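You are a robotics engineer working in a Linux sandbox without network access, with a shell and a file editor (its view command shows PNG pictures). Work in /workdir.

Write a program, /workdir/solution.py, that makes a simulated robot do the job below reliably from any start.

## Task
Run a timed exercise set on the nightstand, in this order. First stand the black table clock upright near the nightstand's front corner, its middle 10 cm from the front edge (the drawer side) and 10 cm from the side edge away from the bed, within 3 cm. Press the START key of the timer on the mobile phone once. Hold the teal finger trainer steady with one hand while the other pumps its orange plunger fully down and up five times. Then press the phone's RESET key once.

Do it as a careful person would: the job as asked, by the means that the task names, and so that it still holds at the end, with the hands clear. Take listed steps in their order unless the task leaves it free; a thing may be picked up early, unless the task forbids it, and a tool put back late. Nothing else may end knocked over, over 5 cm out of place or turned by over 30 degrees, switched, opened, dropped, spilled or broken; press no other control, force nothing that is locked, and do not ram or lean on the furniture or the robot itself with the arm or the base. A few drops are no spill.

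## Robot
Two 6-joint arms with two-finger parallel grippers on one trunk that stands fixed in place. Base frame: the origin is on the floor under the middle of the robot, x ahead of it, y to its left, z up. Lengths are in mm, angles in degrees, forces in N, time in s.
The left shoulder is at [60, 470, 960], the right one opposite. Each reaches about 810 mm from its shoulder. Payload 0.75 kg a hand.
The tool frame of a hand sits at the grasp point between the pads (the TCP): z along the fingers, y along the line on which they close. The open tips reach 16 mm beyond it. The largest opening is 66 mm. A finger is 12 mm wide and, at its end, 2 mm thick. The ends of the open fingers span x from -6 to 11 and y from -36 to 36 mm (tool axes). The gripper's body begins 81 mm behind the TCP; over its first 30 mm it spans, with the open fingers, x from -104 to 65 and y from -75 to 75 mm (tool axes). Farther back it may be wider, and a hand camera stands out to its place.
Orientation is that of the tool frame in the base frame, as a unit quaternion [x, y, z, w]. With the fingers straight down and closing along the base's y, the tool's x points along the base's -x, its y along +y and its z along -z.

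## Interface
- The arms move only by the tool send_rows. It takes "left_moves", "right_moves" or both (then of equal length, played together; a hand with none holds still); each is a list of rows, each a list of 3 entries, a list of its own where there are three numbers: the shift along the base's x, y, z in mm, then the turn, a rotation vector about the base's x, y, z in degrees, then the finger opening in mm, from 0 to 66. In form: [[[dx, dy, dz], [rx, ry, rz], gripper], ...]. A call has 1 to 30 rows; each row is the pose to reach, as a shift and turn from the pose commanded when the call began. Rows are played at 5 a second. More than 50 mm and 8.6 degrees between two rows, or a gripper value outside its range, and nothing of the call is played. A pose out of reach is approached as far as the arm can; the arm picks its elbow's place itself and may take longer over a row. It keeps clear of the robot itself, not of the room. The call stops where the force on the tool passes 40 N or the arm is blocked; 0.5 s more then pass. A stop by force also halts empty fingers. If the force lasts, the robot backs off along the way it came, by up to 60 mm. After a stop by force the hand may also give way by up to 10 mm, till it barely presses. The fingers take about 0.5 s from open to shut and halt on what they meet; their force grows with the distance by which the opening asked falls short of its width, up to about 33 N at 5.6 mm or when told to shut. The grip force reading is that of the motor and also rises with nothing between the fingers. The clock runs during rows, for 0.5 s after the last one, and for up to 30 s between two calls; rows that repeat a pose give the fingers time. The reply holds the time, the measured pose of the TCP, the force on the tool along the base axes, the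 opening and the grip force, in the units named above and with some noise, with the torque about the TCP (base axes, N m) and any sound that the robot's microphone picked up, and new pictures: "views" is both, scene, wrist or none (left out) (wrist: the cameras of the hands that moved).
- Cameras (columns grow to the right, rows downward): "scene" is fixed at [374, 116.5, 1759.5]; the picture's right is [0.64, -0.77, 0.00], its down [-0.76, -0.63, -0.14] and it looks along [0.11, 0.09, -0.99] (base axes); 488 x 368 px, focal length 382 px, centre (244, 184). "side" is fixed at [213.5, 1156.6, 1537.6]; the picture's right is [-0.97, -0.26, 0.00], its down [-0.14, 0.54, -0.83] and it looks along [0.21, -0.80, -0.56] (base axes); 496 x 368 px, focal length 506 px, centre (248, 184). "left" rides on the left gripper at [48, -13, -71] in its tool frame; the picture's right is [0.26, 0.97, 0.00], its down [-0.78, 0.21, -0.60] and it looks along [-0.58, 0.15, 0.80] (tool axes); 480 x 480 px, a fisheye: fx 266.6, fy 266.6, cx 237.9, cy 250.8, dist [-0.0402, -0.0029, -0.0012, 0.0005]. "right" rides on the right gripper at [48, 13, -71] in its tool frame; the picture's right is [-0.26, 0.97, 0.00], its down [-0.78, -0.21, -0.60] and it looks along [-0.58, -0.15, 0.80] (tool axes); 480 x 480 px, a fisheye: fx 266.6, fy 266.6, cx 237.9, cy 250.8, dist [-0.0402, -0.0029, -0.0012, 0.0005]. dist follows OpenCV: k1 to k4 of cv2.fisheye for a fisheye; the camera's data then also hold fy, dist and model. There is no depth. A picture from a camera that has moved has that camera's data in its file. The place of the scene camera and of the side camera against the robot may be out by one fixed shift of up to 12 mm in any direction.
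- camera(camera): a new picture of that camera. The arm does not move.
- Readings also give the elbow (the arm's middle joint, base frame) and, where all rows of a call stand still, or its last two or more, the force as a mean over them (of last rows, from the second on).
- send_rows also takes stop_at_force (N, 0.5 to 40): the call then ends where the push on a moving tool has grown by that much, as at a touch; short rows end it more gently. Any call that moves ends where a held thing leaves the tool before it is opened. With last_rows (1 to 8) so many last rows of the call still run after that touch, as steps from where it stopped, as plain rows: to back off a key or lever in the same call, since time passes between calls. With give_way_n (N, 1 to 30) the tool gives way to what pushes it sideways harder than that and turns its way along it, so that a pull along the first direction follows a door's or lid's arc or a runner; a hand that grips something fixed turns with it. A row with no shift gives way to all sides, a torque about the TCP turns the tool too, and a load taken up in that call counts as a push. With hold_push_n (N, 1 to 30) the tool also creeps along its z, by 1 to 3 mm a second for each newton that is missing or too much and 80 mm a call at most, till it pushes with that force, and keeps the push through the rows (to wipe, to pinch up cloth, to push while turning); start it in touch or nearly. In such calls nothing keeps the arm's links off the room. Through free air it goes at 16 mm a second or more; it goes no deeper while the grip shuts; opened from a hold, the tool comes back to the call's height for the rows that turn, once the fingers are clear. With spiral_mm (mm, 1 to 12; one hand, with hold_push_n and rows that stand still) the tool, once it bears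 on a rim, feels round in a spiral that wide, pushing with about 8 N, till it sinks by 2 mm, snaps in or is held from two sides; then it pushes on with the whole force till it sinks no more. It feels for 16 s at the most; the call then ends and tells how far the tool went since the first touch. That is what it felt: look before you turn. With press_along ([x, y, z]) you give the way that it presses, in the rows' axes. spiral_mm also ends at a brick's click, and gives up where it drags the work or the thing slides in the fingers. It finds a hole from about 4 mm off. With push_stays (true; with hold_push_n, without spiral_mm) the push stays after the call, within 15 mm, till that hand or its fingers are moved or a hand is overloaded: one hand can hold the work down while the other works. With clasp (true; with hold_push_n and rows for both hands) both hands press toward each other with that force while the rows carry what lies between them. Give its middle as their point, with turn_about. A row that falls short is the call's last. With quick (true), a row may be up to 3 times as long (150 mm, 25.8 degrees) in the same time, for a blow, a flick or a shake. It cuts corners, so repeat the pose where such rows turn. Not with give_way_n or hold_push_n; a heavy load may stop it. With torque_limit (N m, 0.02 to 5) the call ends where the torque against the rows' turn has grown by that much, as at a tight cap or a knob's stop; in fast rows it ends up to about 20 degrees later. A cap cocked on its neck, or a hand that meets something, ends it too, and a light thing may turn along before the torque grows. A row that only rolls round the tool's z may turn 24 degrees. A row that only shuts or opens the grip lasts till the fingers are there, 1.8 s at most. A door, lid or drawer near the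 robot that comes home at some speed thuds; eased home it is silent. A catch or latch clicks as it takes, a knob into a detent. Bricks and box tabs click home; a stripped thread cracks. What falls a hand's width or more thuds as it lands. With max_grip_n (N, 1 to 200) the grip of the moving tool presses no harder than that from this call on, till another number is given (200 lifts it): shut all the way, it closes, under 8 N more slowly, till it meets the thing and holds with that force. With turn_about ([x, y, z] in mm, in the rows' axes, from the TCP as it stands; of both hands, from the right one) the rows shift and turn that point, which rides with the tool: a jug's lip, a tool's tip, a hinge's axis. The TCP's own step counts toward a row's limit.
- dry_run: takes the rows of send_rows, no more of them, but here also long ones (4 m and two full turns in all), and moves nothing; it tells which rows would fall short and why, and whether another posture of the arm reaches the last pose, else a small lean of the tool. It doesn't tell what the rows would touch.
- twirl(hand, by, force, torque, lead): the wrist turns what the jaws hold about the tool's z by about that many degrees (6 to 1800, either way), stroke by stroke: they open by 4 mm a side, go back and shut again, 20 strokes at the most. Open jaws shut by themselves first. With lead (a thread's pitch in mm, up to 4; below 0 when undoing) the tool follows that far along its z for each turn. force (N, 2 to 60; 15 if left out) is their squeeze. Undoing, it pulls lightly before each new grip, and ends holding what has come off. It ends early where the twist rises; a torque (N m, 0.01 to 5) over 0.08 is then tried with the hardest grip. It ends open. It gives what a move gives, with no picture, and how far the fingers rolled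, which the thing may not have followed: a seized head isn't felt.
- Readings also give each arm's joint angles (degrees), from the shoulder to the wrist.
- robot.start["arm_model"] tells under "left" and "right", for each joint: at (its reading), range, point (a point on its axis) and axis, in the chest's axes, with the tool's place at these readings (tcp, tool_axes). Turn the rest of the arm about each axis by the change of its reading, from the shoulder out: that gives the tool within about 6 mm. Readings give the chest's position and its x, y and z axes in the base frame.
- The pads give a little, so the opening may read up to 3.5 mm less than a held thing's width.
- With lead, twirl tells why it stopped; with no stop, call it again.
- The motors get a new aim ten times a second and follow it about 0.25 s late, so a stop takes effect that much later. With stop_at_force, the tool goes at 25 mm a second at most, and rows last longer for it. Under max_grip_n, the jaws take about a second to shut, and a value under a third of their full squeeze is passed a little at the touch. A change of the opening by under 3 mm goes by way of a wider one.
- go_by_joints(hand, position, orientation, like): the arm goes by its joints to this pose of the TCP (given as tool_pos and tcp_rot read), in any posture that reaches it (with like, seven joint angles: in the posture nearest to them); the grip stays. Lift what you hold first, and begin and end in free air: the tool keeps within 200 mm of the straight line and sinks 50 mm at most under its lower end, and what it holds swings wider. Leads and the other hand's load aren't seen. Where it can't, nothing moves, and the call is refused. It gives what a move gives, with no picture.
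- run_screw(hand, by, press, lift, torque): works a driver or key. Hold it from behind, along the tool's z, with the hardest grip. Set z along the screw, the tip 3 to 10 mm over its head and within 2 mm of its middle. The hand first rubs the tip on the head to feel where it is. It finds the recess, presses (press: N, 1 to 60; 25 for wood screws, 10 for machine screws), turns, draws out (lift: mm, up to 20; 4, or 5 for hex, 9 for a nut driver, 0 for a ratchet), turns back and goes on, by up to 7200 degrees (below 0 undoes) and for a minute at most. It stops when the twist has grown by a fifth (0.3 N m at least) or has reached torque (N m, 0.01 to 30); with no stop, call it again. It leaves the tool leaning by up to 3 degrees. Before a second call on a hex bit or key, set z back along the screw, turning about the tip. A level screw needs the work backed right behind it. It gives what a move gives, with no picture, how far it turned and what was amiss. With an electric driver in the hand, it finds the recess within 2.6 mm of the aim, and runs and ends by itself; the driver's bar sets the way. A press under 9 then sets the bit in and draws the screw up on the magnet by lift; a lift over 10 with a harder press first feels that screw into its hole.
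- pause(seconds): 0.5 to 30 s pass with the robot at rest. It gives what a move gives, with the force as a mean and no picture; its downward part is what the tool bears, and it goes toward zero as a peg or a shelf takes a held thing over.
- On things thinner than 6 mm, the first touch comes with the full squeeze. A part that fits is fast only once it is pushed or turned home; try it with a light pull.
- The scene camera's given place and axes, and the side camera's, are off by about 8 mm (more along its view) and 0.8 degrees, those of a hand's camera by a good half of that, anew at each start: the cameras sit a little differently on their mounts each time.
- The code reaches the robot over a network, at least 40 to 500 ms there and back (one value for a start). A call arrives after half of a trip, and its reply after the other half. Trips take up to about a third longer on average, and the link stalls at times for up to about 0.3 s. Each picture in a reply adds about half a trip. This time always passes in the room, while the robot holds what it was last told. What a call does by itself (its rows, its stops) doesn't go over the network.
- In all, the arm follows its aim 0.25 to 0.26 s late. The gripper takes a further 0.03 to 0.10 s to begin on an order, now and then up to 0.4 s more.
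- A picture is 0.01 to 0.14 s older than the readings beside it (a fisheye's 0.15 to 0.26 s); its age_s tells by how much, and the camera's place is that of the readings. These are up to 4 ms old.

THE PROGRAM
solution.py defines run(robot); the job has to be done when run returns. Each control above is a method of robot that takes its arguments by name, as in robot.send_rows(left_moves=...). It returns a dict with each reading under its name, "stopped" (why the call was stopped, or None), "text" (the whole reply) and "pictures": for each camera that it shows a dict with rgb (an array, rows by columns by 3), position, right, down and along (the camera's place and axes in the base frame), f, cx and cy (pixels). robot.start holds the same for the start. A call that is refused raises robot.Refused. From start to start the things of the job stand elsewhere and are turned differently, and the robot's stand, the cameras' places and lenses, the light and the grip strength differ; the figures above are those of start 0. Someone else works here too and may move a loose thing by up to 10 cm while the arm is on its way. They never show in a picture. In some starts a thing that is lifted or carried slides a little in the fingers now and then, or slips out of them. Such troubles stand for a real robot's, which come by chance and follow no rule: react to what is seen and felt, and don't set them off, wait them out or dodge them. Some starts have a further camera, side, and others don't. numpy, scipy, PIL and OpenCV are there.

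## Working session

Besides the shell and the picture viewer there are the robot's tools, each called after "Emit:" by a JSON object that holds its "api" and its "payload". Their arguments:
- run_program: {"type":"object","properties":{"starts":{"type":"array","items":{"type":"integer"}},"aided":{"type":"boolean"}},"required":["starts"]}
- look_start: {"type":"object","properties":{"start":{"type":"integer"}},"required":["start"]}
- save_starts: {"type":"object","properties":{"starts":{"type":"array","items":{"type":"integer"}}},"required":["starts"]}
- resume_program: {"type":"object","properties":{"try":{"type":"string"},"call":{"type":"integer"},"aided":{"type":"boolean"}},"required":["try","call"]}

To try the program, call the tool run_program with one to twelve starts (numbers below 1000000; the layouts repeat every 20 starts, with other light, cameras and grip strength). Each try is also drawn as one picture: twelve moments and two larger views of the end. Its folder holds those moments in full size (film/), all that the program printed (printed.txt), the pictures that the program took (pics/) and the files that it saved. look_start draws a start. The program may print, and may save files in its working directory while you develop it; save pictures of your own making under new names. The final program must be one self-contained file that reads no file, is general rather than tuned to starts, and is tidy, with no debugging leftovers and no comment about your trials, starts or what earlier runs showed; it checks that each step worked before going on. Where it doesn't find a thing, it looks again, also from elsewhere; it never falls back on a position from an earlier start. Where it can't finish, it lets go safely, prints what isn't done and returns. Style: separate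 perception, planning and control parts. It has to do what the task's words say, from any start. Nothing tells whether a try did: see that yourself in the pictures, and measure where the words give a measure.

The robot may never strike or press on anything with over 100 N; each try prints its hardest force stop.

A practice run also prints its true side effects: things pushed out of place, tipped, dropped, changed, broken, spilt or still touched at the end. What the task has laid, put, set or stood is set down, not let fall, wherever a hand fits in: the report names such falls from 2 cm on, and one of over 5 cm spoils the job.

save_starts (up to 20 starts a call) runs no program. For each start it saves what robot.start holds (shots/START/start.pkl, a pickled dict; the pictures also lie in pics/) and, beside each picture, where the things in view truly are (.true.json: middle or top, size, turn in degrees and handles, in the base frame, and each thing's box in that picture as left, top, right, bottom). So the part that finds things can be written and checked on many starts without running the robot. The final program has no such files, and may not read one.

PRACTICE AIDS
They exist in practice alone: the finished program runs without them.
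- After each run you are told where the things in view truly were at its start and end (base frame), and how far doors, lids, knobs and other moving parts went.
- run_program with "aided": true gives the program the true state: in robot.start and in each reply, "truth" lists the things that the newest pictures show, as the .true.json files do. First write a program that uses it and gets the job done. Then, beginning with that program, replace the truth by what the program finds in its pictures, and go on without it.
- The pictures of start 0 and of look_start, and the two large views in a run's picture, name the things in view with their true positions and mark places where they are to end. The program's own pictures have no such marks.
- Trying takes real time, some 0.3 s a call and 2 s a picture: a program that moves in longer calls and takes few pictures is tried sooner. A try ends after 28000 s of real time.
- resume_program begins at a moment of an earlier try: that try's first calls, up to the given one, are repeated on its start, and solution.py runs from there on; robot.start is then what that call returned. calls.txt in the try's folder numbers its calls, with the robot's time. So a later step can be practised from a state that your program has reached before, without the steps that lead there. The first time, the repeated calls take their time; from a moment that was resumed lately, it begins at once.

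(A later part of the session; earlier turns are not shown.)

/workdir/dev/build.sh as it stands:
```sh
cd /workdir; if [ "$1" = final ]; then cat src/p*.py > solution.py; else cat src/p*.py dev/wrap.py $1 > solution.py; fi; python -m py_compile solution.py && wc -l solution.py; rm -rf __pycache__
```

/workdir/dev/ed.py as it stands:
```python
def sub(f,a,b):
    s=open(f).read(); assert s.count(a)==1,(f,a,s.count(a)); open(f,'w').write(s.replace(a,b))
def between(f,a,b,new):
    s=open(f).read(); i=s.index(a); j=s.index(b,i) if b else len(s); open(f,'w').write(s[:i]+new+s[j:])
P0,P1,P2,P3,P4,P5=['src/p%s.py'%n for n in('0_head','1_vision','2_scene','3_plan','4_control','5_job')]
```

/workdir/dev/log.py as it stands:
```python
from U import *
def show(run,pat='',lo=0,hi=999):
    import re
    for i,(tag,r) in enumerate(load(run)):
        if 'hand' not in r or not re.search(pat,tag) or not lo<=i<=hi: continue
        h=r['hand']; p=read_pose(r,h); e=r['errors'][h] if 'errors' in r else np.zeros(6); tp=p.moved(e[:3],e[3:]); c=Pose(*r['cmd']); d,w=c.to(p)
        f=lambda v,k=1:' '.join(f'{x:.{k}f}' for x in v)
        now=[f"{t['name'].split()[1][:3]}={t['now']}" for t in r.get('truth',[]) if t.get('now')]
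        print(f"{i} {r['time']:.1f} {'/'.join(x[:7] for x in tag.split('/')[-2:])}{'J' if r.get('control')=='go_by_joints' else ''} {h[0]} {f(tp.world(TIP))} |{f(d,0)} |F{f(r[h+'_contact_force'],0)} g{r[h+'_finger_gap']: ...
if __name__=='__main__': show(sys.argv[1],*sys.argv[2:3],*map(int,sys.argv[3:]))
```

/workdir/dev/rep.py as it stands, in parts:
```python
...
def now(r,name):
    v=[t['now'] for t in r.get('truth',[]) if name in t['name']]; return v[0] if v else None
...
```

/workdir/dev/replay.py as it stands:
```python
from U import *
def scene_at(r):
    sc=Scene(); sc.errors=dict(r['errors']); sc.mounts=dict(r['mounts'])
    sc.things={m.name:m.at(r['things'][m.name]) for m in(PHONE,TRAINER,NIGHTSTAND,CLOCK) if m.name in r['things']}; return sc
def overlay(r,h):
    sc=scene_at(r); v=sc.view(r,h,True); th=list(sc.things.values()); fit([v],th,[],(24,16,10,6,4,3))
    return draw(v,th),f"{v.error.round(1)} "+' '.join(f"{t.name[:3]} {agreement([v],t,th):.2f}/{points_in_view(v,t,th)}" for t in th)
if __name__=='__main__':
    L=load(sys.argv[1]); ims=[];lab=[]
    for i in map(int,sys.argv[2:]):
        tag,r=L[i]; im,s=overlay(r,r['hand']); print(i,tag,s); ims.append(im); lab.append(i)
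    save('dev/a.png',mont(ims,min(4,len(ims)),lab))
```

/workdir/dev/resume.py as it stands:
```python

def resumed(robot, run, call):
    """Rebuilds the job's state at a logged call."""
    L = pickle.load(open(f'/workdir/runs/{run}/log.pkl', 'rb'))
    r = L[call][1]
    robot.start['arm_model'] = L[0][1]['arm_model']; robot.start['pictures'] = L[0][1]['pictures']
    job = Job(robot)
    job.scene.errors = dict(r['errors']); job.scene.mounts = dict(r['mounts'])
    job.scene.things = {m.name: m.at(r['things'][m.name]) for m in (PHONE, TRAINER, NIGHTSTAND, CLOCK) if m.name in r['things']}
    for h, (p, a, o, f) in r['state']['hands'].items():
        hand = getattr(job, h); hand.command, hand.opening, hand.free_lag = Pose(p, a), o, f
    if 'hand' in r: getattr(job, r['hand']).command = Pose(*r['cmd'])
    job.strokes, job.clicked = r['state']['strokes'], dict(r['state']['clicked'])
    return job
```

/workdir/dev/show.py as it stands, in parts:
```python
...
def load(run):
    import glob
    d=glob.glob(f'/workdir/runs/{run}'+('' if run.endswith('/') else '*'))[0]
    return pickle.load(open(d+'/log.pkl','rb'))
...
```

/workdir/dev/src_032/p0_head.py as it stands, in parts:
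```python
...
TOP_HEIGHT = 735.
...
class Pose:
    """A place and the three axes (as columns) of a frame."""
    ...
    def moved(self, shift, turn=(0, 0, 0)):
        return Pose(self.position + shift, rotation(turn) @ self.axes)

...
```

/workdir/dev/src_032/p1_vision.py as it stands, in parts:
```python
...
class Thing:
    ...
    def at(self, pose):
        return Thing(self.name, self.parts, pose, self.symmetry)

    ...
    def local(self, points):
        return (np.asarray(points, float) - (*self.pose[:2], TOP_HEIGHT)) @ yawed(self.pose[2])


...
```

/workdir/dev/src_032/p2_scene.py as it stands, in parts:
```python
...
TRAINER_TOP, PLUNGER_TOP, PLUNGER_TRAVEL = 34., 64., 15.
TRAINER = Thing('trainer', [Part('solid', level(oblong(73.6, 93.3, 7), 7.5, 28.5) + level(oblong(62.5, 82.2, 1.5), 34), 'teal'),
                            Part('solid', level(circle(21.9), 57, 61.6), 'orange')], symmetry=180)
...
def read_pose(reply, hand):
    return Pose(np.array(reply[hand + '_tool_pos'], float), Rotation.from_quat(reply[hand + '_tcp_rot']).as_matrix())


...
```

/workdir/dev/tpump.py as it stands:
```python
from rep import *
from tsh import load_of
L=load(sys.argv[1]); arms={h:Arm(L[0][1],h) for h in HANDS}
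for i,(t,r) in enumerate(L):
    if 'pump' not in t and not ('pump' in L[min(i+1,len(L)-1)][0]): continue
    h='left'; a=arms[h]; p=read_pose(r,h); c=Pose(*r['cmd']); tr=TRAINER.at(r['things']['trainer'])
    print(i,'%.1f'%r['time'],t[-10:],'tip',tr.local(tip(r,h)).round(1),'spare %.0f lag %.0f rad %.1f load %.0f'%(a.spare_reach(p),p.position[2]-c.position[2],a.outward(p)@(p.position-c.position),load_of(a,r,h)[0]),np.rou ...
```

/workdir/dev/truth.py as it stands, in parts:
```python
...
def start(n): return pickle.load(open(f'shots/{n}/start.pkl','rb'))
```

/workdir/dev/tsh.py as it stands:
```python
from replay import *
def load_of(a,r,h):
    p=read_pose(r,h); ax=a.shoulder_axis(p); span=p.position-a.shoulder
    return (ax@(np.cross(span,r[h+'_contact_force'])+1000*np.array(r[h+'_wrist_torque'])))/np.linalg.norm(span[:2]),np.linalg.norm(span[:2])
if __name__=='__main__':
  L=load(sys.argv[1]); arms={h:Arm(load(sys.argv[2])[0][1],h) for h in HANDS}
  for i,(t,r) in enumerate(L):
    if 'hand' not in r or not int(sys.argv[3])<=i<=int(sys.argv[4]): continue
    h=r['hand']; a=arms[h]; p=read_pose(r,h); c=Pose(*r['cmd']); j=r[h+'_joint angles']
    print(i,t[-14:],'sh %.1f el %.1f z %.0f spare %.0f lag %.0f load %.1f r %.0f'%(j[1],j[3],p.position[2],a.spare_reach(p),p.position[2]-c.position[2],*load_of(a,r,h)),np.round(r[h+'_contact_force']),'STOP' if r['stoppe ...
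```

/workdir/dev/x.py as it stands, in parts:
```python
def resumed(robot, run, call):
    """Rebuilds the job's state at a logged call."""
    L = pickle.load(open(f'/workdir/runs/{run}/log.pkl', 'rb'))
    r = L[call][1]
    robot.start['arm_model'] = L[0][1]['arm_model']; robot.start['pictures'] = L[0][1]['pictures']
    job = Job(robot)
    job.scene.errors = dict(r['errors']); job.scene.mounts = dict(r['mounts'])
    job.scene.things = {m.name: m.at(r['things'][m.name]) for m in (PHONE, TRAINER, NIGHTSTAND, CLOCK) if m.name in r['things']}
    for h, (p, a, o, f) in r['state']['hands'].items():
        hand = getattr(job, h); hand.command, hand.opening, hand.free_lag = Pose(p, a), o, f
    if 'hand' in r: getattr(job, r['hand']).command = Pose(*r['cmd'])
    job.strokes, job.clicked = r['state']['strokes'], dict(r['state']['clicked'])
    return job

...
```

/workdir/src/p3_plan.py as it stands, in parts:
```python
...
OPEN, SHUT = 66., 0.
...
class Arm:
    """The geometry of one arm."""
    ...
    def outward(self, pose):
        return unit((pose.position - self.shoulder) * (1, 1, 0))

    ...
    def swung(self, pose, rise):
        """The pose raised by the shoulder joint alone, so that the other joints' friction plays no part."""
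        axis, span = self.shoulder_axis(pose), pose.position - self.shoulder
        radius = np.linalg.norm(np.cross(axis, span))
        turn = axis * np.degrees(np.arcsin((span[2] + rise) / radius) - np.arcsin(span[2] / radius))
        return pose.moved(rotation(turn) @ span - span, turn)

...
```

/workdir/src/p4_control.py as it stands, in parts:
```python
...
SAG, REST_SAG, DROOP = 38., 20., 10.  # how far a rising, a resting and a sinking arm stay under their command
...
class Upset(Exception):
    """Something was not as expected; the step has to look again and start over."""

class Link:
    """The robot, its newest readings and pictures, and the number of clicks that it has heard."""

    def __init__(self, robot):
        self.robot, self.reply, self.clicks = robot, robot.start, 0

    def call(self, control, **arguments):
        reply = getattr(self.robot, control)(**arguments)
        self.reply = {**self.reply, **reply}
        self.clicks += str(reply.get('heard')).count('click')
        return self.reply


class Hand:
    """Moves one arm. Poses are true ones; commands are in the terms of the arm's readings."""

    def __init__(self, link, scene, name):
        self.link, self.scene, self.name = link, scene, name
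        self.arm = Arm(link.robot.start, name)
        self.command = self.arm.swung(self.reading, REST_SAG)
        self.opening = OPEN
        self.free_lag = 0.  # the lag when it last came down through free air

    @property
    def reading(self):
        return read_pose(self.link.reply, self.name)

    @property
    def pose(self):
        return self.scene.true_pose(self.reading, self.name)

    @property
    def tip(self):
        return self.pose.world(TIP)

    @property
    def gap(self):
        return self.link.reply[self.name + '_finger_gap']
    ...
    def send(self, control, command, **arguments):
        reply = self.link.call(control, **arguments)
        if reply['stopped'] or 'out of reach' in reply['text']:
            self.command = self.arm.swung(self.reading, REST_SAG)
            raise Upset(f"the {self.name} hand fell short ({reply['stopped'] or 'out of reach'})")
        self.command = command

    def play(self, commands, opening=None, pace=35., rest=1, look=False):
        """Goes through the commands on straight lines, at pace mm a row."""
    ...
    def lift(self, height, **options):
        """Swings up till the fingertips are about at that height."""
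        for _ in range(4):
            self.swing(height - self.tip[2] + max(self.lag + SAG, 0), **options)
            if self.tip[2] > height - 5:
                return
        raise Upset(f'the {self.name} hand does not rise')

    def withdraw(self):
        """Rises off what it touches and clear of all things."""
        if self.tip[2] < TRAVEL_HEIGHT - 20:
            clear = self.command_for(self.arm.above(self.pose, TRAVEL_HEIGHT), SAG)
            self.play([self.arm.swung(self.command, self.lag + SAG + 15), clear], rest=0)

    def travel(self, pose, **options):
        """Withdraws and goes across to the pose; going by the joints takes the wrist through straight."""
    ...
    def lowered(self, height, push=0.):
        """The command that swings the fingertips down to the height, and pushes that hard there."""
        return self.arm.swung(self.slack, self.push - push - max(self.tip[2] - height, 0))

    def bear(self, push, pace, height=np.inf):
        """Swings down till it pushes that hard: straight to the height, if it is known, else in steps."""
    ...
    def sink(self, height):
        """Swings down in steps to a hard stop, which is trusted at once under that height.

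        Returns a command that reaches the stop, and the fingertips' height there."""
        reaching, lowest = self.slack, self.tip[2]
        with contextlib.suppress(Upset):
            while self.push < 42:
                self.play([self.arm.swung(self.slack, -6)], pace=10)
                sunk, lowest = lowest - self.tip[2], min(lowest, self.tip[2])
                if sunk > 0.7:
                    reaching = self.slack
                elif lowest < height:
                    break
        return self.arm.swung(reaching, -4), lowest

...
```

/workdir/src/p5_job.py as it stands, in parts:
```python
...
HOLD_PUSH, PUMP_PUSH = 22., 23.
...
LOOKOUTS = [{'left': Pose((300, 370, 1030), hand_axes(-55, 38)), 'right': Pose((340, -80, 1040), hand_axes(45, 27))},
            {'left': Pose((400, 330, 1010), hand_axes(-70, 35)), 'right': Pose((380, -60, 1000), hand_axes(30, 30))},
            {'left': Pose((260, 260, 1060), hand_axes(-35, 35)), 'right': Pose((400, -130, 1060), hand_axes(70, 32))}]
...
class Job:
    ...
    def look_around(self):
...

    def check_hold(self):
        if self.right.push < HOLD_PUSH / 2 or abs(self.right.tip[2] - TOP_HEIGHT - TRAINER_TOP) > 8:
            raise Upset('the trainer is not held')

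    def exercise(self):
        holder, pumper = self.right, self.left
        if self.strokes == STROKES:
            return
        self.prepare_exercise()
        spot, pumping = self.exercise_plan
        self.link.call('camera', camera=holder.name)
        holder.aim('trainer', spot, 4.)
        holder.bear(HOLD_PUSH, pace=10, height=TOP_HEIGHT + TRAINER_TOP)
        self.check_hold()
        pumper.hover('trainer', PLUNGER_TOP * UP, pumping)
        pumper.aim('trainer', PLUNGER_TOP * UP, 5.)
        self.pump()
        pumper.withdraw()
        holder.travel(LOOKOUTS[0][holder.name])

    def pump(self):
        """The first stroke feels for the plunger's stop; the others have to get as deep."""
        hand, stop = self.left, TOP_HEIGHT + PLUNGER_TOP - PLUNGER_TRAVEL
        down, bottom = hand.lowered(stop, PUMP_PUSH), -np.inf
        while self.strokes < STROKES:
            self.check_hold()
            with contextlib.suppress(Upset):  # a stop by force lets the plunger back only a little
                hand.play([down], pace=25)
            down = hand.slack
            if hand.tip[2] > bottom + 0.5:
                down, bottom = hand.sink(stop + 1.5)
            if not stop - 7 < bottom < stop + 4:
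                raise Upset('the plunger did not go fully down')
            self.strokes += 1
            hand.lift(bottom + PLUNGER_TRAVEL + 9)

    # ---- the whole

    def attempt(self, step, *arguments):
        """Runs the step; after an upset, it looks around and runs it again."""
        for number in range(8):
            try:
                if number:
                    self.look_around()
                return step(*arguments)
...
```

```bash
cd /workdir
python - <<'E'
import sys; sys.path.insert(0,'dev')
from ed import *
between(P4,'class Link:','class Hand:','''class Link:
    """The robot, its newest readings and pictures, the hands' commands, and the clicks that it has heard."""

    def __init__(self, robot):
        self.robot, self.reply, self.commands, self.clicks = robot, robot.start, {}, 0

    def call(self, control, **arguments):
        reply = getattr(self.robot, control)(**arguments)
        self.reply = {**self.reply, **reply}
        self.clicks += str(reply.get('heard')).count('click')
        if reply.get('stopped'):
            self.commands.clear()  # a stop leaves both arms at rest where they are
        return self.reply


''')
sub(P4,'''        self.command = self.arm.swung(self.reading, REST_SAG)
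        self.opening = OPEN
''','''        self.opening = OPEN
''')
sub(P4,'''    @property
    def pose(self):
''','''    @property
    def command(self):
        return self.link.commands.setdefault(self.name, self.arm.swung(self.reading, REST_SAG))

    @property
    def pose(self):
''')
sub(P4,'''            self.command = self.arm.swung(self.reading, REST_SAG)
            raise''','''            self.link.commands.pop(self.name, None)
            raise''')
sub(P4,'''        self.command = command
''','''        self.link.commands[self.name] = command
''')
sub(P4,"return self.arm.swung(reaching, -4), lowest","return self.arm.swung(reaching, -2), lowest")
between(P5,'    def check_hold','    def exercise','''    def hold_trainer(self):
        """Presses on the trainer's body, unless the hand does so already."""
        holder, height = self.right, TOP_HEIGHT + TRAINER_TOP
        if holder.push < HOLD_PUSH / 2:
            holder.bear(HOLD_PUSH, pace=10, height=height)
        if abs(holder.tip[2] - height) > 8:
            raise Upset('the trainer is not held')

''')
sub(P5,'''        holder.bear(HOLD_PUSH, pace=10, height=TOP_HEIGHT + TRAINER_TOP)
        self.check_hold()
''','''        self.hold_trainer()
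''')
between(P5,'    def pump','    # ---- the whole','''    def pump(self):
        """The first stroke feels for the plunger's stop; the others have to get as deep.

        The hand is drawn in a little at the bottom and let out at the top, so that the elbow shares the load."""
        hand, stop = self.left, TOP_HEIGHT + PLUNGER_TOP - PLUNGER_TRAVEL
        down, bottom = hand.lowered(stop, PUMP_PUSH).moved(-1.5 * hand.arm.outward(hand.pose)), -np.inf
        while self.strokes < STROKES:
            with contextlib.suppress(Upset):  # a stop by force lets the plunger back only a little
                hand.play([down], pace=25)
            if hand.tip[2] > bottom + 0.5:
                self.hold_trainer()
                down, bottom = hand.sink(stop + 1.5)
            if not stop - 7 < bottom < stop + 4:
                raise Upset('the plunger did not go fully down')
            self.strokes += 1
            self.hold_trainer()
            hand.lift(bottom + PLUNGER_TRAVEL + 9, slant=0.045)

''')
sub('dev/resume.py',"hand = getattr(job, h); hand.command, hand.opening, hand.free_lag = Pose(p, a), o, f","hand = getattr(job, h); job.link.commands[h], hand.opening, hand.free_lag = Pose(p, a), o, f")
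sub('dev/resume.py',"getattr(job, r['hand']).command = Pose(*r['cmd'])","job.link.commands[r['hand']] = Pose(*r['cmd'])")
E
cat > dev/e3.py <<'E'

def _run(robot):
    global STROKES
    t = robot.start['time']
    run, call = {128: ('037_start76', 62), 148: ('037_start85', 63)}[round(t)]
    job = resumed(robot, run, call); job.left.free_lag = job.left.lag
    STROKES = 14
    job.pump()
E
cat dev/resume.py dev/e3.py > dev/x.py; sh dev/build.sh dev/x.py; sed -i "s|arms={h:Arm(L\[0\]\[1\],h)|arms={h:Arm(load(sys.argv[-1])[0][1],h)|" dev/tpump.py
```

```text
1351 solution.py
```

Emit:
{"api": "resume_program", "payload": {"try": "037_start76", "call": 62, "aided": true}}

```text
start 76: the program ran to its end; ended at 180 s after 32 calls; force stops 0; side effects: finger trainer is still touched; picture: runs/038_start76/film.png
truly, at the start (base frame, mm): table clock middle [541.0, -83.0, 802.0], turned -149.0 degrees; nightstand top top [559.0, 262.0, 735.0], turned -135.0 degrees; phone start key middle [600.0, 101.0, 745.0], slid to -0.0 (shut 0.0, open 1.0); finger press trainer middle [475.0, -20.0, 752.0], turned -44.0 degrees; trainer plunger middle [475.0, -20.0, 788.0], slid to -0.0 (shut 0.0, open 15.0); phone reset key middle [620.0, 121.0, 745.0], slid to -0.0 (shut 0.0, open 1.0); mobile phone middle [573.0, 148.0, 740.0], turned -45.0 degrees
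truly, at the end (base frame, mm): table clock middle [402.0, 143.0, 802.0], turned -139.0 degrees; nightstand top top [559.0, 262.0, 735.0], turned -135.0 degrees; phone start key middle [600.0, 101.0, 745.0], slid to -0.0 (shut 0.0, open 1.0); finger press trainer middle [475.0, -20.0, 752.0], turned -44.0 degrees; trainer plunger middle [475.0, -20.0, 788.0], slid to -0.0 (shut 0.0, open 15.0); phone reset key middle [620.0, 121.0, 745.0], slid to -0.0 (shut 0.0, open 1.0); mobile phone middle [573.0, 148.0, 740.0], turned -45.0 degrees; bedside lamp switch middle [709.0, 197.0, 782.0], slid to -0.0 (shut 0.0, open 4.0); top nightstand drawer middle [622.0, 218.0, 600.0], slid to 0.0 (shut 0.0, open 330.0); bedside lamp middle [799.0, 177.0, 1132.0], turned -135.0 degrees
truly, parts that move: phone start key slides from 0 (shut) to 1 (open) mm: -0 at the start, -0 to 1 on the way, -0 at the end; trainer plunger slides from 0 (shut) to 15 (open) mm: -0 at the start, -0 to 15 on the way, -0 at the end; phone reset key slides from 0 (shut) to 1 (open) mm: -0 at the start, -0 to -0 on the way, -0 at the end; bedside lamp switch slides from 0 (shut) to 4 (open) mm: -0 at the start, -0 to -0 on the way, -0 at the end; top nightstand drawer slides from 0 (shut) to 330 (open) mm: 0 at the start, 0 to 0 on the way, 0 at the end
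```

Emit:
{"api": "resume_program", "payload": {"try": "037_start85", "call": 63, "aided": true}}

```text
start 85: the program ran to its end; ended at 209 s after 32 calls; force stops 0; side effects: finger trainer is still touched; picture: runs/039_start85/film.png
truly, at the start (base frame, mm): table clock middle [605.0, -39.0, 802.0], turned -149.0 degrees; nightstand top top [594.0, 297.0, 735.0], turned -135.0 degrees; phone start key middle [635.0, 137.0, 745.0], slid to -0.0 (shut 0.0, open 1.0); finger press trainer middle [499.0, 42.0, 752.0], turned -27.0 degrees; trainer plunger middle [499.0, 42.0, 788.0], slid to -0.0 (shut 0.0, open 15.0); phone reset key middle [655.0, 157.0, 745.0], slid to -0.0 (shut 0.0, open 1.0); mobile phone middle [608.0, 184.0, 740.0], turned -45.0 degrees
truly, at the end (base frame, mm): table clock middle [436.0, 166.0, 802.0], turned -130.0 degrees; nightstand top top [594.0, 297.0, 735.0], turned -135.0 degrees; phone start key middle [635.0, 137.0, 745.0], slid to -0.0 (shut 0.0, open 1.0); finger press trainer middle [498.0, 42.0, 752.0], turned -27.0 degrees; trainer plunger middle [498.0, 42.0, 788.0], slid to -0.0 (shut 0.0, open 15.0); phone reset key middle [655.0, 157.0, 745.0], slid to -0.0 (shut 0.0, open 1.0); mobile phone middle [608.0, 184.0, 740.0], turned -45.0 degrees; bedside lamp switch middle [744.0, 232.0, 782.0], slid to -0.0 (shut 0.0, open 4.0); top nightstand drawer middle [657.0, 253.0, 600.0], slid to 0.0 (shut 0.0, open 330.0); bedside lamp middle [834.0, 212.0, 1132.0], turned -135.0 degrees
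truly, parts that move: phone start key slides from 0 (shut) to 1 (open) mm: -0 at the start, -0 to 1 on the way, -0 at the end; trainer plunger slides from 0 (shut) to 15 (open) mm: -0 at the start, -0 to 15 on the way, -0 at the end; phone reset key slides from 0 (shut) to 1 (open) mm: -0 at the start, -0 to -0 on the way, -0 at the end; bedside lamp switch slides from 0 (shut) to 4 (open) mm: -0 at the start, -0 to -0 on the way, -0 at the end; top nightstand drawer slides from 0 (shut) to 330 (open) mm: 0 at the start, 0 to 0 on the way, 0 at the end
```

```bash
cd /workdir; sed -i "s|if 'pump' not in t and not ('pump' in L\[min(i+1,len(L)-1)\]\[0\]): continue|if 'pump' not in t: continue|" dev/tpump.py; python dev/tpump.py 038_start76/ 037_start76/ | cut -d'|' -f1; python dev/tpump.py 039_start85/ 037_start85/ | cut -d'|' -f1
```

```text
1 129.5 _run/pump tip [-1.4  1.2 53.3] spare 73 lag 18 rad 7.6 load 13 [-1.  1. 14.] 10.7 
2 130.6 /pump/sink tip [-1.4  1.2 51.2] spare 72 lag 22 rad 9.2 load 13 [-3.  4. 15.] 12.7 
3 131.7 /pump/sink tip [-1.2  1.1 49.3] spare 72 lag 26 rad 10.8 load 13 [-7.  7. 15.] 14.6 
4 133.0 /pump/sink tip [-1.6  1.3 48.5] spare 73 lag 31 rad 13.7 load 22 [-0. -2. 22.] 15.0 
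5 134.1 /pump/sink tip [-1.5  1.3 48.5] spare 73 lag 37 rad 15.4 load 24 [-1.  1. 24.] 15.0 
6 135.8 lift/swing tip [-2.9  0.8 70.5] spare 72 lag -40 rad -9.7 load -8 [-0.  0. -9.] -0.0 
7 137.5 _run/pump tip [-0.3  1.2 48.4] spare 73 lag 33 rad 13.0 load 20 [-8.  7. 22.] 15.0 
8 139.2 lift/swing tip [-2.7  0.7 69.3] spare 72 lag -41 rad -9.7 load -9 [-2.  1. -9.] -0.0 
9 140.9 _run/pump tip [-0.6  0.5 48.8] spare 73 lag 34 rad 13.3 load 19 [-7.  8. 22.] 15.0 
10 142.6 lift/swing tip [-3.1  0.2 71.8] spare 72 lag -39 rad -9.4 load -9 [ 1. -2. -9.] -0.0 
11 144.3 _run/pump tip [ 0.4 -0.6 48.5] spare 73 lag 33 rad 12.3 load 19 [-10.  12.  23.] 15.0 
12 146.0 lift/swing tip [-3.2 -1.  70.6] spare 72 lag -40 rad -9.4 load -9 [-2.  2. -9.] -0.0 
13 147.7 _run/pump tip [ 0.2 -1.  48.8] spare 73 lag 34 rad 12.3 load 19 [-3.  3. 21.] 15.0 
14 149.4 lift/swing tip [-4.3 -0.9 70.1] spare 71 lag -40 rad -8.3 load -9 [ 0.  2. -9.] -0.0 
15 151.2 _run/pump tip [ 0.3 -1.4 48.7] spare 73 lag 34 rad 12.2 load 20 [-9. 11. 24.] 15.0 
16 152.9 lift/swing tip [-3.3 -1.3 70.2] spare 71 lag -40 rad -9.3 load -9 [-2.  3. -9.] -0.0 
17 154.6 _run/pump tip [-0.1 -1.4 48.5] spare 73 lag 33 rad 12.6 load 21 [-6.  8. 24.] 15.0 
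18 156.3 lift/swing tip [-3.  -1.5 70.9] spare 72 lag -40 rad -9.6 load -9 [-2.  2. -9.] -0.0 
19 158.0 _run/pump tip [ 0.2 -1.5 48.6] spare 73 lag 33 rad 12.3 load 23 [ 1. -0. 23.] 15.0 
20 159.7 lift/swing tip [-3.9 -2.  70.5] spare 71 lag -40 rad -8.8 load -9 [-1.  3. -9.] -0.0 
21 161.4 _run/pump tip [-0.9 -2.  48.6] spare 73 lag 33 rad 13.3 load 19 [-1.  2. 20.] 15.0 
22 163.1 lift/swing tip [-3.3 -2.4 72.6] spare 72 lag -38 rad -9.5 load -7 [ 5. -4. -8.] -0.0 
23 164.8 _run/pump tip [ 0.5 -2.8 48.4] spare 73 lag 33 rad 12.0 load 21 [-6.  9. 24.] 15.0 
24 166.5 lift/swing tip [-2.7 -2.8 70.7] spare 72 lag -40 rad -10.0 load -8 [-1.  2. -8.] -0.0 
25 168.2 _run/pump tip [ 0.1 -1.7 48.6] spare 73 lag 33 rad 12.3 load 17 [-12.  16.  22.] 15.0 
26 169.9 lift/swing tip [-3.  -1.9 69.3] spare 72 lag -41 rad -9.7 load -9 [-1.  2. -9.] -0.0 
27 171.6 _run/pump tip [ 0.6 -1.6 48.7] spare 74 lag 34 rad 11.8 load 18 [-9. 11. 22.] 15.0 
28 173.3 lift/swing tip [-3.2 -1.8 71.2] spare 71 lag -39 rad -9.4 load -9 [-1.  2. -9.] -0.0 
29 175.0 _run/pump tip [ 0.2 -2.  48.6] spare 73 lag 33 rad 12.2 load 20 [-3.  5. 22.] 15.0 
30 176.8 lift/swing tip [-2.9 -2.1 70. ] spare 72 lag -40 rad -9.8 load -9 [-2.  1. -9.] -0.0 
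31 178.4 _run/pump tip [ 0.4 -2.2 48.4] spare 73 lag 33 rad 12.0 load 19 [-12.  16.  24.] 15.0 
32 180.2 lift/swing tip [-3.2 -2.6 70.8] spare 71 lag -40 rad -9.5 load -9 [ -2.   2. -10.] -0.0 
1 150.1 _run/pump tip [-2.   1.  50.8] spare 45 lag 15 rad 8.1 load 10 [-10.  10.  14.] 13.7 
2 151.5 /pump/sink tip [-2.1  1.1 49.4] spare 45 lag 19 rad 11.4 load 20 [ 14. -10.  16.] 15.0 
3 152.9 /pump/sink tip [-2.1  1.1 49.3] spare 46 lag 25 rad 13.1 load 17 [-3.  2. 17.] 15.0 
4 154.9 lift/swing tip [-5.   1.6 73.8] spare 43 lag -38 rad -7.9 load -7 [ 2. -1. -8.] -0.0 
5 156.9 _run/pump tip [-1.3  0.1 50.4] spare 46 lag 22 rad 10.8 load 20 [13. -9. 17.] 14.0 
6 158.3 /pump/sink tip [-1.3  0.  49.4] spare 46 lag 27 rad 12.6 load 18 [-4.  5. 19.] 15.0 
7 159.6 /pump/sink tip [-1.3  0.  49.3] spare 46 lag 33 rad 14.8 load 21 [-4.  3. 22.] 15.0 
8 161.6 lift/swing tip [-4.8  0.4 75.5] spare 45 lag -36 rad -8.6 load -8 [ 2. -1. -9.] -0.0 
9 163.7 _run/pump tip [-0.8  0.3 49.2] spare 46 lag 29 rad 13.3 load 16 [-10.   8.  19.] 15.0 
10 165.6 lift/swing tip [-3.5  0.7 72.7] spare 45 lag -39 rad -9.5 load -7 [ 5. -3. -8.] -0.0 
11 167.6 _run/pump tip [ 1.2  1.4 49.2] spare 47 lag 29 rad 11.7 load 16 [-14.  12.  21.] 15.0 
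12 169.6 lift/swing tip [-2.4  1.9 74.9] spare 46 lag -36 rad -10.3 load -7 [ 4. -2. -8.] -0.0 
13 171.6 _run/pump tip [ 0.7  0.6 49.4] spare 46 lag 29 rad 12.1 load 18 [-9.  8. 21.] 15.0 
14 173.5 lift/swing tip [-3.9  1.6 73.4] spare 44 lag -38 rad -8.8 load -8 [ 0. -1. -9.] -0.0 
15 175.5 _run/pump tip [ 0.7 -0.5 49.3] spare 48 lag 29 rad 11.5 load 18 [-8.  6. 20.] 15.0 
16 177.6 lift/swing tip [-1.4  1.7 71.7] spare 47 lag -40 rad -11.2 load -8 [ 1.  1. -9.] -0.0 
17 179.5 _run/pump tip [ 1.7  0.8 49.3] spare 47 lag 29 rad 11.1 load 16 [-18.  16.  22.] 15.0 
18 181.5 lift/swing tip [-1.3  1.8 73.7] spare 47 lag -38 rad -11.2 load -5 [ 8. -8. -7.] -0.0 
19 183.5 _run/pump tip [ 2.3 -0.2 49.3] spare 48 lag 29 rad 10.2 load 17 [-8.  9. 20.] 15.0 
20 185.5 lift/swing tip [-2.6  1.  74.9] spare 46 lag -36 rad -10.2 load -8 [ 0.  1. -8.] -0.0 
21 187.5 _run/pump tip [ 1.9 -0.7 49.2] spare 48 lag 29 rad 10.5 load 19 [-3.  5. 21.] 15.0 
22 189.4 lift/swing tip [-2.8  0.4 74.4] spare 46 lag -37 rad -10.2 load -8 [ 0.  1. -9.] -0.0 
23 191.4 _run/pump tip [ 1.5 -1.4 49.3] spare 48 lag 29 rad 10.5 load 17 [-9.  9. 20.] 15.0 
24 193.3 lift/swing tip [-3.6  0.7 72.7] spare 45 lag -39 rad -9.5 load -8 [-0.  0. -8.] -0.0 
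25 195.3 _run/pump tip [ 2.2 -0.7 49. ] spare 48 lag 29 rad 10.2 load 16 [-16.  15.  22.] 15.0 
26 197.2 lift/swing tip [-1.6  2.5 73.5] spare 46 lag -38 rad -10.7 load -8 [-0.  1. -9.] -0.0 
27 199.3 _run/pump tip [ 1.7  1.7 49.4] spare 48 lag 29 rad 11.3 load 21 [ 6. -5. 19.] 15.0 
28 201.2 lift/swing tip [-3.   1.2 72. ] spare 46 lag -39 rad -9.8 load -8 [ 0.  1. -9.] -0.0 
29 203.2 _run/pump tip [-0.6  1.  49.2] spare 44 lag 29 rad 13.4 load 19 [-9. 10. 22.] 15.0 
30 205.2 lift/swing tip [-4.4  2.4 73.6] spare 44 lag -38 rad -8.1 load -7 [ 4. -3. -8.] -0.0 
31 207.1 _run/pump tip [ 0.7  1.2 49.3] spare 48 lag 29 rad 12.0 load 19 [-0. -1. 19.] 15.0 
32 209.1 lift/swing tip [-4.6  2.  73.9] spare 44 lag -37 rad -8.1 load -8 [ 0.  1. -8.] -0.0 
```

```bash
cd /workdir; python - <<'E'
import sys; sys.path.insert(0,'dev')
from ed import *
sub(P5,'''        down, bottom = hand.lowered(stop, PUMP_PUSH).moved(-1.5 * hand.arm.outward(hand.pose)), -np.inf
''','''        play = 3 * hand.arm.outward(hand.pose)
        down, bottom = hand.lowered(stop, PUMP_PUSH).moved(-play / 2), -np.inf
''')
sub(P5,"hand.play([down], pace=25)","hand.play([hand.arm.swung(down.moved(play), 18), down], pace=25)")
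E
cat dev/resume.py dev/e3.py > dev/x.py; sh dev/build.sh dev/x.py
cat > dev/tpump2.py <<'E'
from rep import *
from tsh import load_of
st=load(sys.argv[1])[0][1]; a=Arm(st,'left')
for run in sys.argv[2:]:
    L=load(run); R=[(t,r) for t,r in L if t.endswith('pump')][1:]
    rad=np.array([a.outward(read_pose(r,'left'))@r['left_contact_force'] for t,r in R]); fz=np.array([r['left_contact_force'][2] for t,r in R])
    tr=TRAINER.at(R[0][1]['things']['trainer'])
    print(run,'n',len(R),'radial %.1f+-%.1f min %.0f Fz %.1f'%(rad.mean(),rad.std(),rad.min(),fz.mean()),'plunger',[now(r,'plunger') for t,r in R],'sinks',sum('sink' in t for t,r in L),'stops',sum(bool(r.get('stopped')) for t,r in L),'drift',(tr.local(tip(R[-1][1],'left'))-tr.local(tip(R[0][1],'left'))).round(1))
E
```

```text
1352 solution.py
```

Emit:
{"api": "resume_program", "payload": {"try": "037_start76", "call": 62, "aided": true}}

```text
start 76: the program ran to its end; ended at 181 s after 32 calls; force stops 0; side effects: finger trainer is still touched; picture: runs/040_start76/film.png
truly, at the start (base frame, mm): table clock middle [541.0, -83.0, 802.0], turned -149.0 degrees; nightstand top top [559.0, 262.0, 735.0], turned -135.0 degrees; phone start key middle [600.0, 101.0, 745.0], slid to -0.0 (shut 0.0, open 1.0); finger press trainer middle [475.0, -20.0, 752.0], turned -44.0 degrees; trainer plunger middle [475.0, -20.0, 788.0], slid to -0.0 (shut 0.0, open 15.0); phone reset key middle [620.0, 121.0, 745.0], slid to -0.0 (shut 0.0, open 1.0); mobile phone middle [573.0, 148.0, 740.0], turned -45.0 degrees
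truly, at the end (base frame, mm): table clock middle [402.0, 143.0, 802.0], turned -139.0 degrees; nightstand top top [559.0, 262.0, 735.0], turned -135.0 degrees; phone start key middle [600.0, 101.0, 745.0], slid to -0.0 (shut 0.0, open 1.0); finger press trainer middle [475.0, -20.0, 752.0], turned -44.0 degrees; trainer plunger middle [475.0, -20.0, 788.0], slid to -0.0 (shut 0.0, open 15.0); phone reset key middle [620.0, 121.0, 745.0], slid to -0.0 (shut 0.0, open 1.0); mobile phone middle [573.0, 148.0, 740.0], turned -45.0 degrees; bedside lamp switch middle [709.0, 197.0, 782.0], slid to -0.0 (shut 0.0, open 4.0); top nightstand drawer middle [622.0, 218.0, 600.0], slid to 0.0 (shut 0.0, open 330.0); bedside lamp middle [799.0, 177.0, 1132.0], turned -135.0 degrees
truly, parts that move: phone start key slides from 0 (shut) to 1 (open) mm: -0 at the start, -0 to -0 on the way, -0 at the end; trainer plunger slides from 0 (shut) to 15 (open) mm: -0 at the start, -0 to 15 on the way, -0 at the end; phone reset key slides from 0 (shut) to 1 (open) mm: -0 at the start, -0 to -0 on the way, -0 at the end; bedside lamp switch slides from 0 (shut) to 4 (open) mm: -0 at the start, -0 to -0 on the way, -0 at the end; top nightstand drawer slides from 0 (shut) to 330 (open) mm: 0 at the start, 0 to 0 on the way, 0 at the end
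```

Emit:
{"api": "resume_program", "payload": {"try": "037_start85", "call": 63, "aided": true}}

```text
start 85: the program ran to its end; ended at 211 s after 32 calls; force stops 0; side effects: finger trainer is still touched; picture: runs/041_start85/film.png
truly, at the start (base frame, mm): table clock middle [605.0, -39.0, 802.0], turned -149.0 degrees; nightstand top top [594.0, 297.0, 735.0], turned -135.0 degrees; phone start key middle [635.0, 137.0, 745.0], slid to -0.0 (shut 0.0, open 1.0); finger press trainer middle [499.0, 42.0, 752.0], turned -27.0 degrees; trainer plunger middle [499.0, 42.0, 788.0], slid to -0.0 (shut 0.0, open 15.0); phone reset key middle [655.0, 157.0, 745.0], slid to -0.0 (shut 0.0, open 1.0); mobile phone middle [608.0, 184.0, 740.0], turned -45.0 degrees
truly, at the end (base frame, mm): table clock middle [436.0, 166.0, 802.0], turned -130.0 degrees; nightstand top top [594.0, 297.0, 735.0], turned -135.0 degrees; phone start key middle [635.0, 137.0, 745.0], slid to -0.0 (shut 0.0, open 1.0); finger press trainer middle [498.0, 42.0, 752.0], turned -27.0 degrees; trainer plunger middle [498.0, 42.0, 788.0], slid to -0.0 (shut 0.0, open 15.0); phone reset key middle [655.0, 157.0, 745.0], slid to -0.0 (shut 0.0, open 1.0); mobile phone middle [608.0, 184.0, 740.0], turned -45.0 degrees; bedside lamp switch middle [744.0, 232.0, 782.0], slid to -0.0 (shut 0.0, open 4.0); top nightstand drawer middle [657.0, 253.0, 600.0], slid to 0.0 (shut 0.0, open 330.0); bedside lamp middle [834.0, 212.0, 1132.0], turned -135.0 degrees
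truly, parts that move: phone start key slides from 0 (shut) to 1 (open) mm: -0 at the start, -0 to -0 on the way, -0 at the end; trainer plunger slides from 0 (shut) to 15 (open) mm: -0 at the start, -0 to 15 on the way, -0 at the end; phone reset key slides from 0 (shut) to 1 (open) mm: -0 at the start, -0 to -0 on the way, -0 at the end; bedside lamp switch slides from 0 (shut) to 4 (open) mm: -0 at the start, -0 to -0 on the way, -0 at the end; top nightstand drawer slides from 0 (shut) to 330 (open) mm: 0 at the start, 0 to 0 on the way, 0 at the end
```

```bash
cd /workdir; python dev/tpump2.py 037_start76/ 038_start76/ 040_start76/; python dev/tpump2.py 037_start85/ 037_start85/ 039_start85/ 041_start85/; python dev/tpump.py 040_start76/ 037_start76/ | cut -d'|' -f1 | head -9
```

```text
038_start76/ n 13 radial -10.6+-6.2 min -21 Fz 22.5 plunger [15.0, 15.0, 15.0, 15.0, 15.0, 15.0, 15.0, 15.0, 15.0, 15.0, 15.0, 15.0, 15.0] sinks 4 stops 0 drift [ 0.7 -3.5  0. ]
040_start76/ n 13 radial 8.0+-5.6 min -5 Fz 19.5 plunger [15.0, 15.0, 15.0, 15.0, 15.0, 15.0, 14.7, 15.0, 14.4, 15.0, 15.0, 15.0, 15.0] sinks 4 stops 0 drift [ 0.1  0.5 -0.4]
037_start85/ n 4 radial -11.4+-6.9 min -21 Fz 18.6 plunger [15.0, 13.4, 15.0, 15.0] sinks 3 stops 0 drift [ 3.3 -0.4  0.1]
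039_start85/ n 13 radial -9.1+-10.8 min -24 Fz 20.2 plunger [14.0, 15.0, 15.0, 15.0, 15.0, 15.0, 15.0, 15.0, 15.0, 15.0, 15.0, 15.0, 15.0] sinks 4 stops 0 drift [ 2.   1.1 -1.1]
041_start85/ n 13 radial 12.7+-10.1 min -9 Fz 19.8 plunger [15.0, 15.0, 15.0, 14.5, 15.0, 15.0, 15.0, 15.0, 15.0, 15.0, 15.0, 15.0, 15.0] sinks 4 stops 0 drift [ 2.   1.1 -0.3]
1 129.7 _run/pump tip [-2.1  1.  53.5] spare 72 lag 18 rad 8.3 load 17 [  8. -11.  15.] 10.5 
2 130.8 /pump/sink tip [-2.   1.  52.1] spare 72 lag 23 rad 9.7 load 14 [ 1. -1. 14.] 11.9 
3 131.9 /pump/sink tip [-1.7  1.  49.4] spare 72 lag 26 rad 11.2 load 14 [-7.  6. 15.] 14.6 
4 133.0 /pump/sink tip [-2.   1.1 48.8] spare 72 lag 32 rad 14.0 load 19 [-0.  0. 19.] 15.0 
5 134.7 lift/swing tip [-3.1 -0.6 71. ] spare 71 lag -40 rad -9.5 load -8 [-2.  1. -8.] -0.0 
6 136.4 _run/pump tip [-2.2 -0.3 48.8] spare 71 lag 28 rad 12.8 load 20 [ 10. -14.  16.] 15.0 
7 138.1 lift/swing tip [-3.3 -0.9 70.1] spare 72 lag -41 rad -9.3 load -9 [ -1.   3. -10.] -0.0 
8 139.8 _run/pump tip [-1.4 -0.5 48.8] spare 72 lag 28 rad 12.1 load 18 [ 4. -6. 17.] 15.0 
9 141.5 lift/swing tip [-2.9 -0.4 70.2] spare 72 lag -41 rad -9.6 load -9 [ -2.   2. -10.] -0.0 
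```

```bash
cd /workdir; python - <<'E'
import sys; sys.path.insert(0,'dev')
from ed import *
sub(P5,"play = 3 * hand.arm.outward(hand.pose)","leeway = 2 * hand.arm.outward(hand.pose)")
sub(P5,".moved(-play / 2), -np.inf",".moved(-leeway / 2), -np.inf")
sub(P5,"down.moved(play)","down.moved(leeway)")
sub(P5,"slant=0.045","slant=0.035")
sub(P4,"self.arm.swung(reaching, -2)","self.arm.swung(reaching, -3)")
E
sh dev/build.sh; cat dev/counter.py; python dev/counter.py 037
```

```text
1330 solution.py
from replay import *
def faces(run):
    """Rectified side faces of the trainer after the last stroke, best view for each."""
    L=load(run); last=max([i for i,(t,r) in enumerate(L) if 'pump' in t] or [0]); out={}
    for i,(t,r) in enumerate(L):
        if i<=last: continue
        for c in r.get('pictures',{}):
            sc=scene_at(r if 'trainer' in r['things'] else L[last][1]); v=sc.view(r,c,c in HANDS); th=list(sc.things.values()); tr=sc.things['trainer']
            for s in (-1,1):
                n=yawed(tr.pose[2])@(s,0,0); mid=tr.world((37*s,0,18)); e=v.pose()[0]-mid; q=unit(e)@n*v.focal/np.linalg.norm(e)
                if q>out.get(s,(0.1,))[0] and v.usable[v.index(v.project(mid))]: out[s]=(q,v,th,tr)
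    ims=[]
    for s,(q,v,th,tr) in out.items():
        align(v,th); fit([v],th,[tr],(6,4,3))
        y,z=np.meshgrid(np.arange(-30,30,.4)*s,np.arange(38,-2,-.4)); im=v.colours(v.project(tr.world(np.stack([0*y+37*s,y,z],-1))))
        ims.append((255*((im-im.min())/(np.percentile(im,99)-im.min())).clip(0,1)**.7).astype(np.uint8))
    return ims
if __name__=='__main__':
    ims=[];lab=[]
    for a in sys.argv[1:]:
        for d in sorted(glob.glob(f'runs/{a}*')):
            for im in faces(d[5:]+'/'): ims.append(im); lab.append(d.split('start')[1])
    save('dev/a.png',mont(ims,6,lab))
```

View /workdir/dev/a.png

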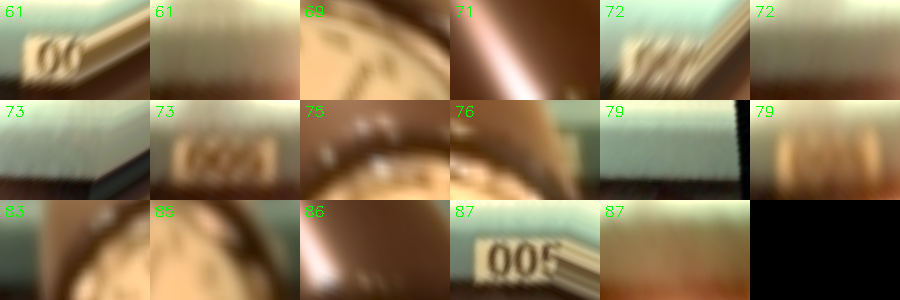

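```bash
cd /workdir; python dev/log.py 037_start87/ 'exercise' | head -8
cat > dev/e3.py <<'E'

def _run(robot):
    L = pickle.load(open('/workdir/runs/037_start87/log.pkl', 'rb'))
    call = [i for i, (t, r) in enumerate(L) if 'pump' in t][0] - 1
    job = resumed(robot, '037_start87', call); job.left.free_lag = job.left.lag
    play = job.left.play
    def deep(commands, **kw):
        if kw.get('pace') == 25 and job.strokes in (1, 3): commands = [*commands, job.left.arm.swung(commands[-1], -45)]
        play(commands, **kw)
    job.left.play = deep
    job.pump(); job.left.withdraw(); job.right.travel(LOOKOUTS[0]['right']); job.look_around()
    job.right.travel(LOOKOUTS[1]['right'], look=True)
E
cat dev/resume.py dev/e3.py > dev/x.py; sh dev/build.sh dev/x.py
```

```text
38 74.6 hover/travelJ r 482.6 -99.7 932.8 |-5 -1 -8 |F-12 -6 2 g65    
39 76.1 hover/travel r 484.1 -99.7 932.0 |-4 -1 -8 |F-15 -5 -0 g0    P
40 78.3 prepare/hover r 490.1 13.9 825.5 |-2 -4 -12 |F-16 -13 5 g0    P
41 79.6 prepare/hover r 491.6 31.7 813.9 |-3 -4 -13 |F-18 -13 6 g0    P
42 80.8 aim/steer r 494.5 34.2 814.8 |-1 -4 -12 |F-19 -14 5 g0    P
65 122.3 exercis/bear r 482.7 28.5 770.4 |3 1 10 |F-12 -11 16 g0    
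66 123.8 travel/withdra l 540.9 156.2 926.6 |2 1 -24 |F14 -10 -3 g0    
67 125.0 hover/travelJ l 458.1 83.5 942.4 |-1 4 -8 |F-14 12 -2 g0    
1356 solution.py
```

```bash
cd /workdir; python dev/log.py 037_start87/ 'exercise' | sed -n 9,14p | cut -c1-60
```

```text
68 126.0 hover/travel l 458.0 82.8 942.3 |-1 3 -8 |F-14 11 -
69 127.8 exercis/hover l 459.9 55.7 830.0 |-4 5 -9 |F-13 12 
70 129.1 aim/steer l 461.8 49.8 829.3 |-2 4 -9 |F-15 13 1 g0
71 130.6 exercis/pump l 455.5 54.9 786.0 |6 -4 16 |F-3 4 14 
72 131.5 pump/sink l 455.4 55.1 785.2 |7 -6 21 |F-6 6 19 g0 
73 132.7 pump/sink l 455.5 55.0 785.1 |9 -7 27 |F-6 6 19 g0 
```

Emit:
{"api": "resume_program", "payload": {"try": "037_start87", "call": 70, "aided": true}}

```text
start 87: the program ran to its end; ended at 184 s after 41 calls; force stops 2, the hardest at 40 N; side effects: none; picture: runs/042_start87/film.png
truly, at the start (base frame, mm): table clock middle [560.0, -1.0, 802.0], turned -149.0 degrees; nightstand top top [523.0, 297.0, 735.0], turned -135.0 degrees; phone start key middle [565.0, 137.0, 745.0], slid to -0.0 (shut 0.0, open 1.0); finger press trainer middle [456.0, 56.0, 752.0], turned -103.0 degrees; trainer plunger middle [456.0, 56.0, 788.0], slid to -0.0 (shut 0.0, open 15.0); phone reset key middle [584.0, 157.0, 745.0], slid to -0.0 (shut 0.0, open 1.0); mobile phone middle [537.0, 184.0, 740.0], turned -45.0 degrees; bedside lamp switch middle [673.0, 232.0, 782.0], slid to -0.0 (shut 0.0, open 4.0); bedside lamp middle [764.0, 212.0, 1132.0], turned -135.0 degrees
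truly, at the end (base frame, mm): table clock middle [368.0, 167.0, 802.0], turned -125.0 degrees; nightstand top top [523.0, 297.0, 735.0], turned -135.0 degrees; phone start key middle [564.0, 137.0, 745.0], slid to -0.0 (shut 0.0, open 1.0); finger press trainer middle [455.0, 55.0, 752.0], turned -103.0 degrees; trainer plunger middle [455.0, 55.0, 788.0], slid to -0.0 (shut 0.0, open 15.0); phone reset key middle [584.0, 157.0, 745.0], slid to -0.0 (shut 0.0, open 1.0); mobile phone middle [537.0, 184.0, 740.0], turned -45.0 degrees
truly, parts that move: phone start key slides from 0 (shut) to 1 (open) mm: -0 at the start, -0 to 1 on the way, -0 at the end; trainer plunger slides from 0 (shut) to 15 (open) mm: -0 at the start, -0 to 15 on the way, -0 at the end; phone reset key slides from 0 (shut) to 1 (open) mm: -0 at the start, -0 to -0 on the way, -0 at the end; bedside lamp switch slides from 0 (shut) to 4 (open) mm: -0 at the start, -0 to -0 on the way, -0 at the end; top nightstand drawer slides from 0 (shut) to 330 (open) mm: 0 at the start, 0 to 0 on the way, 0 at the end
```

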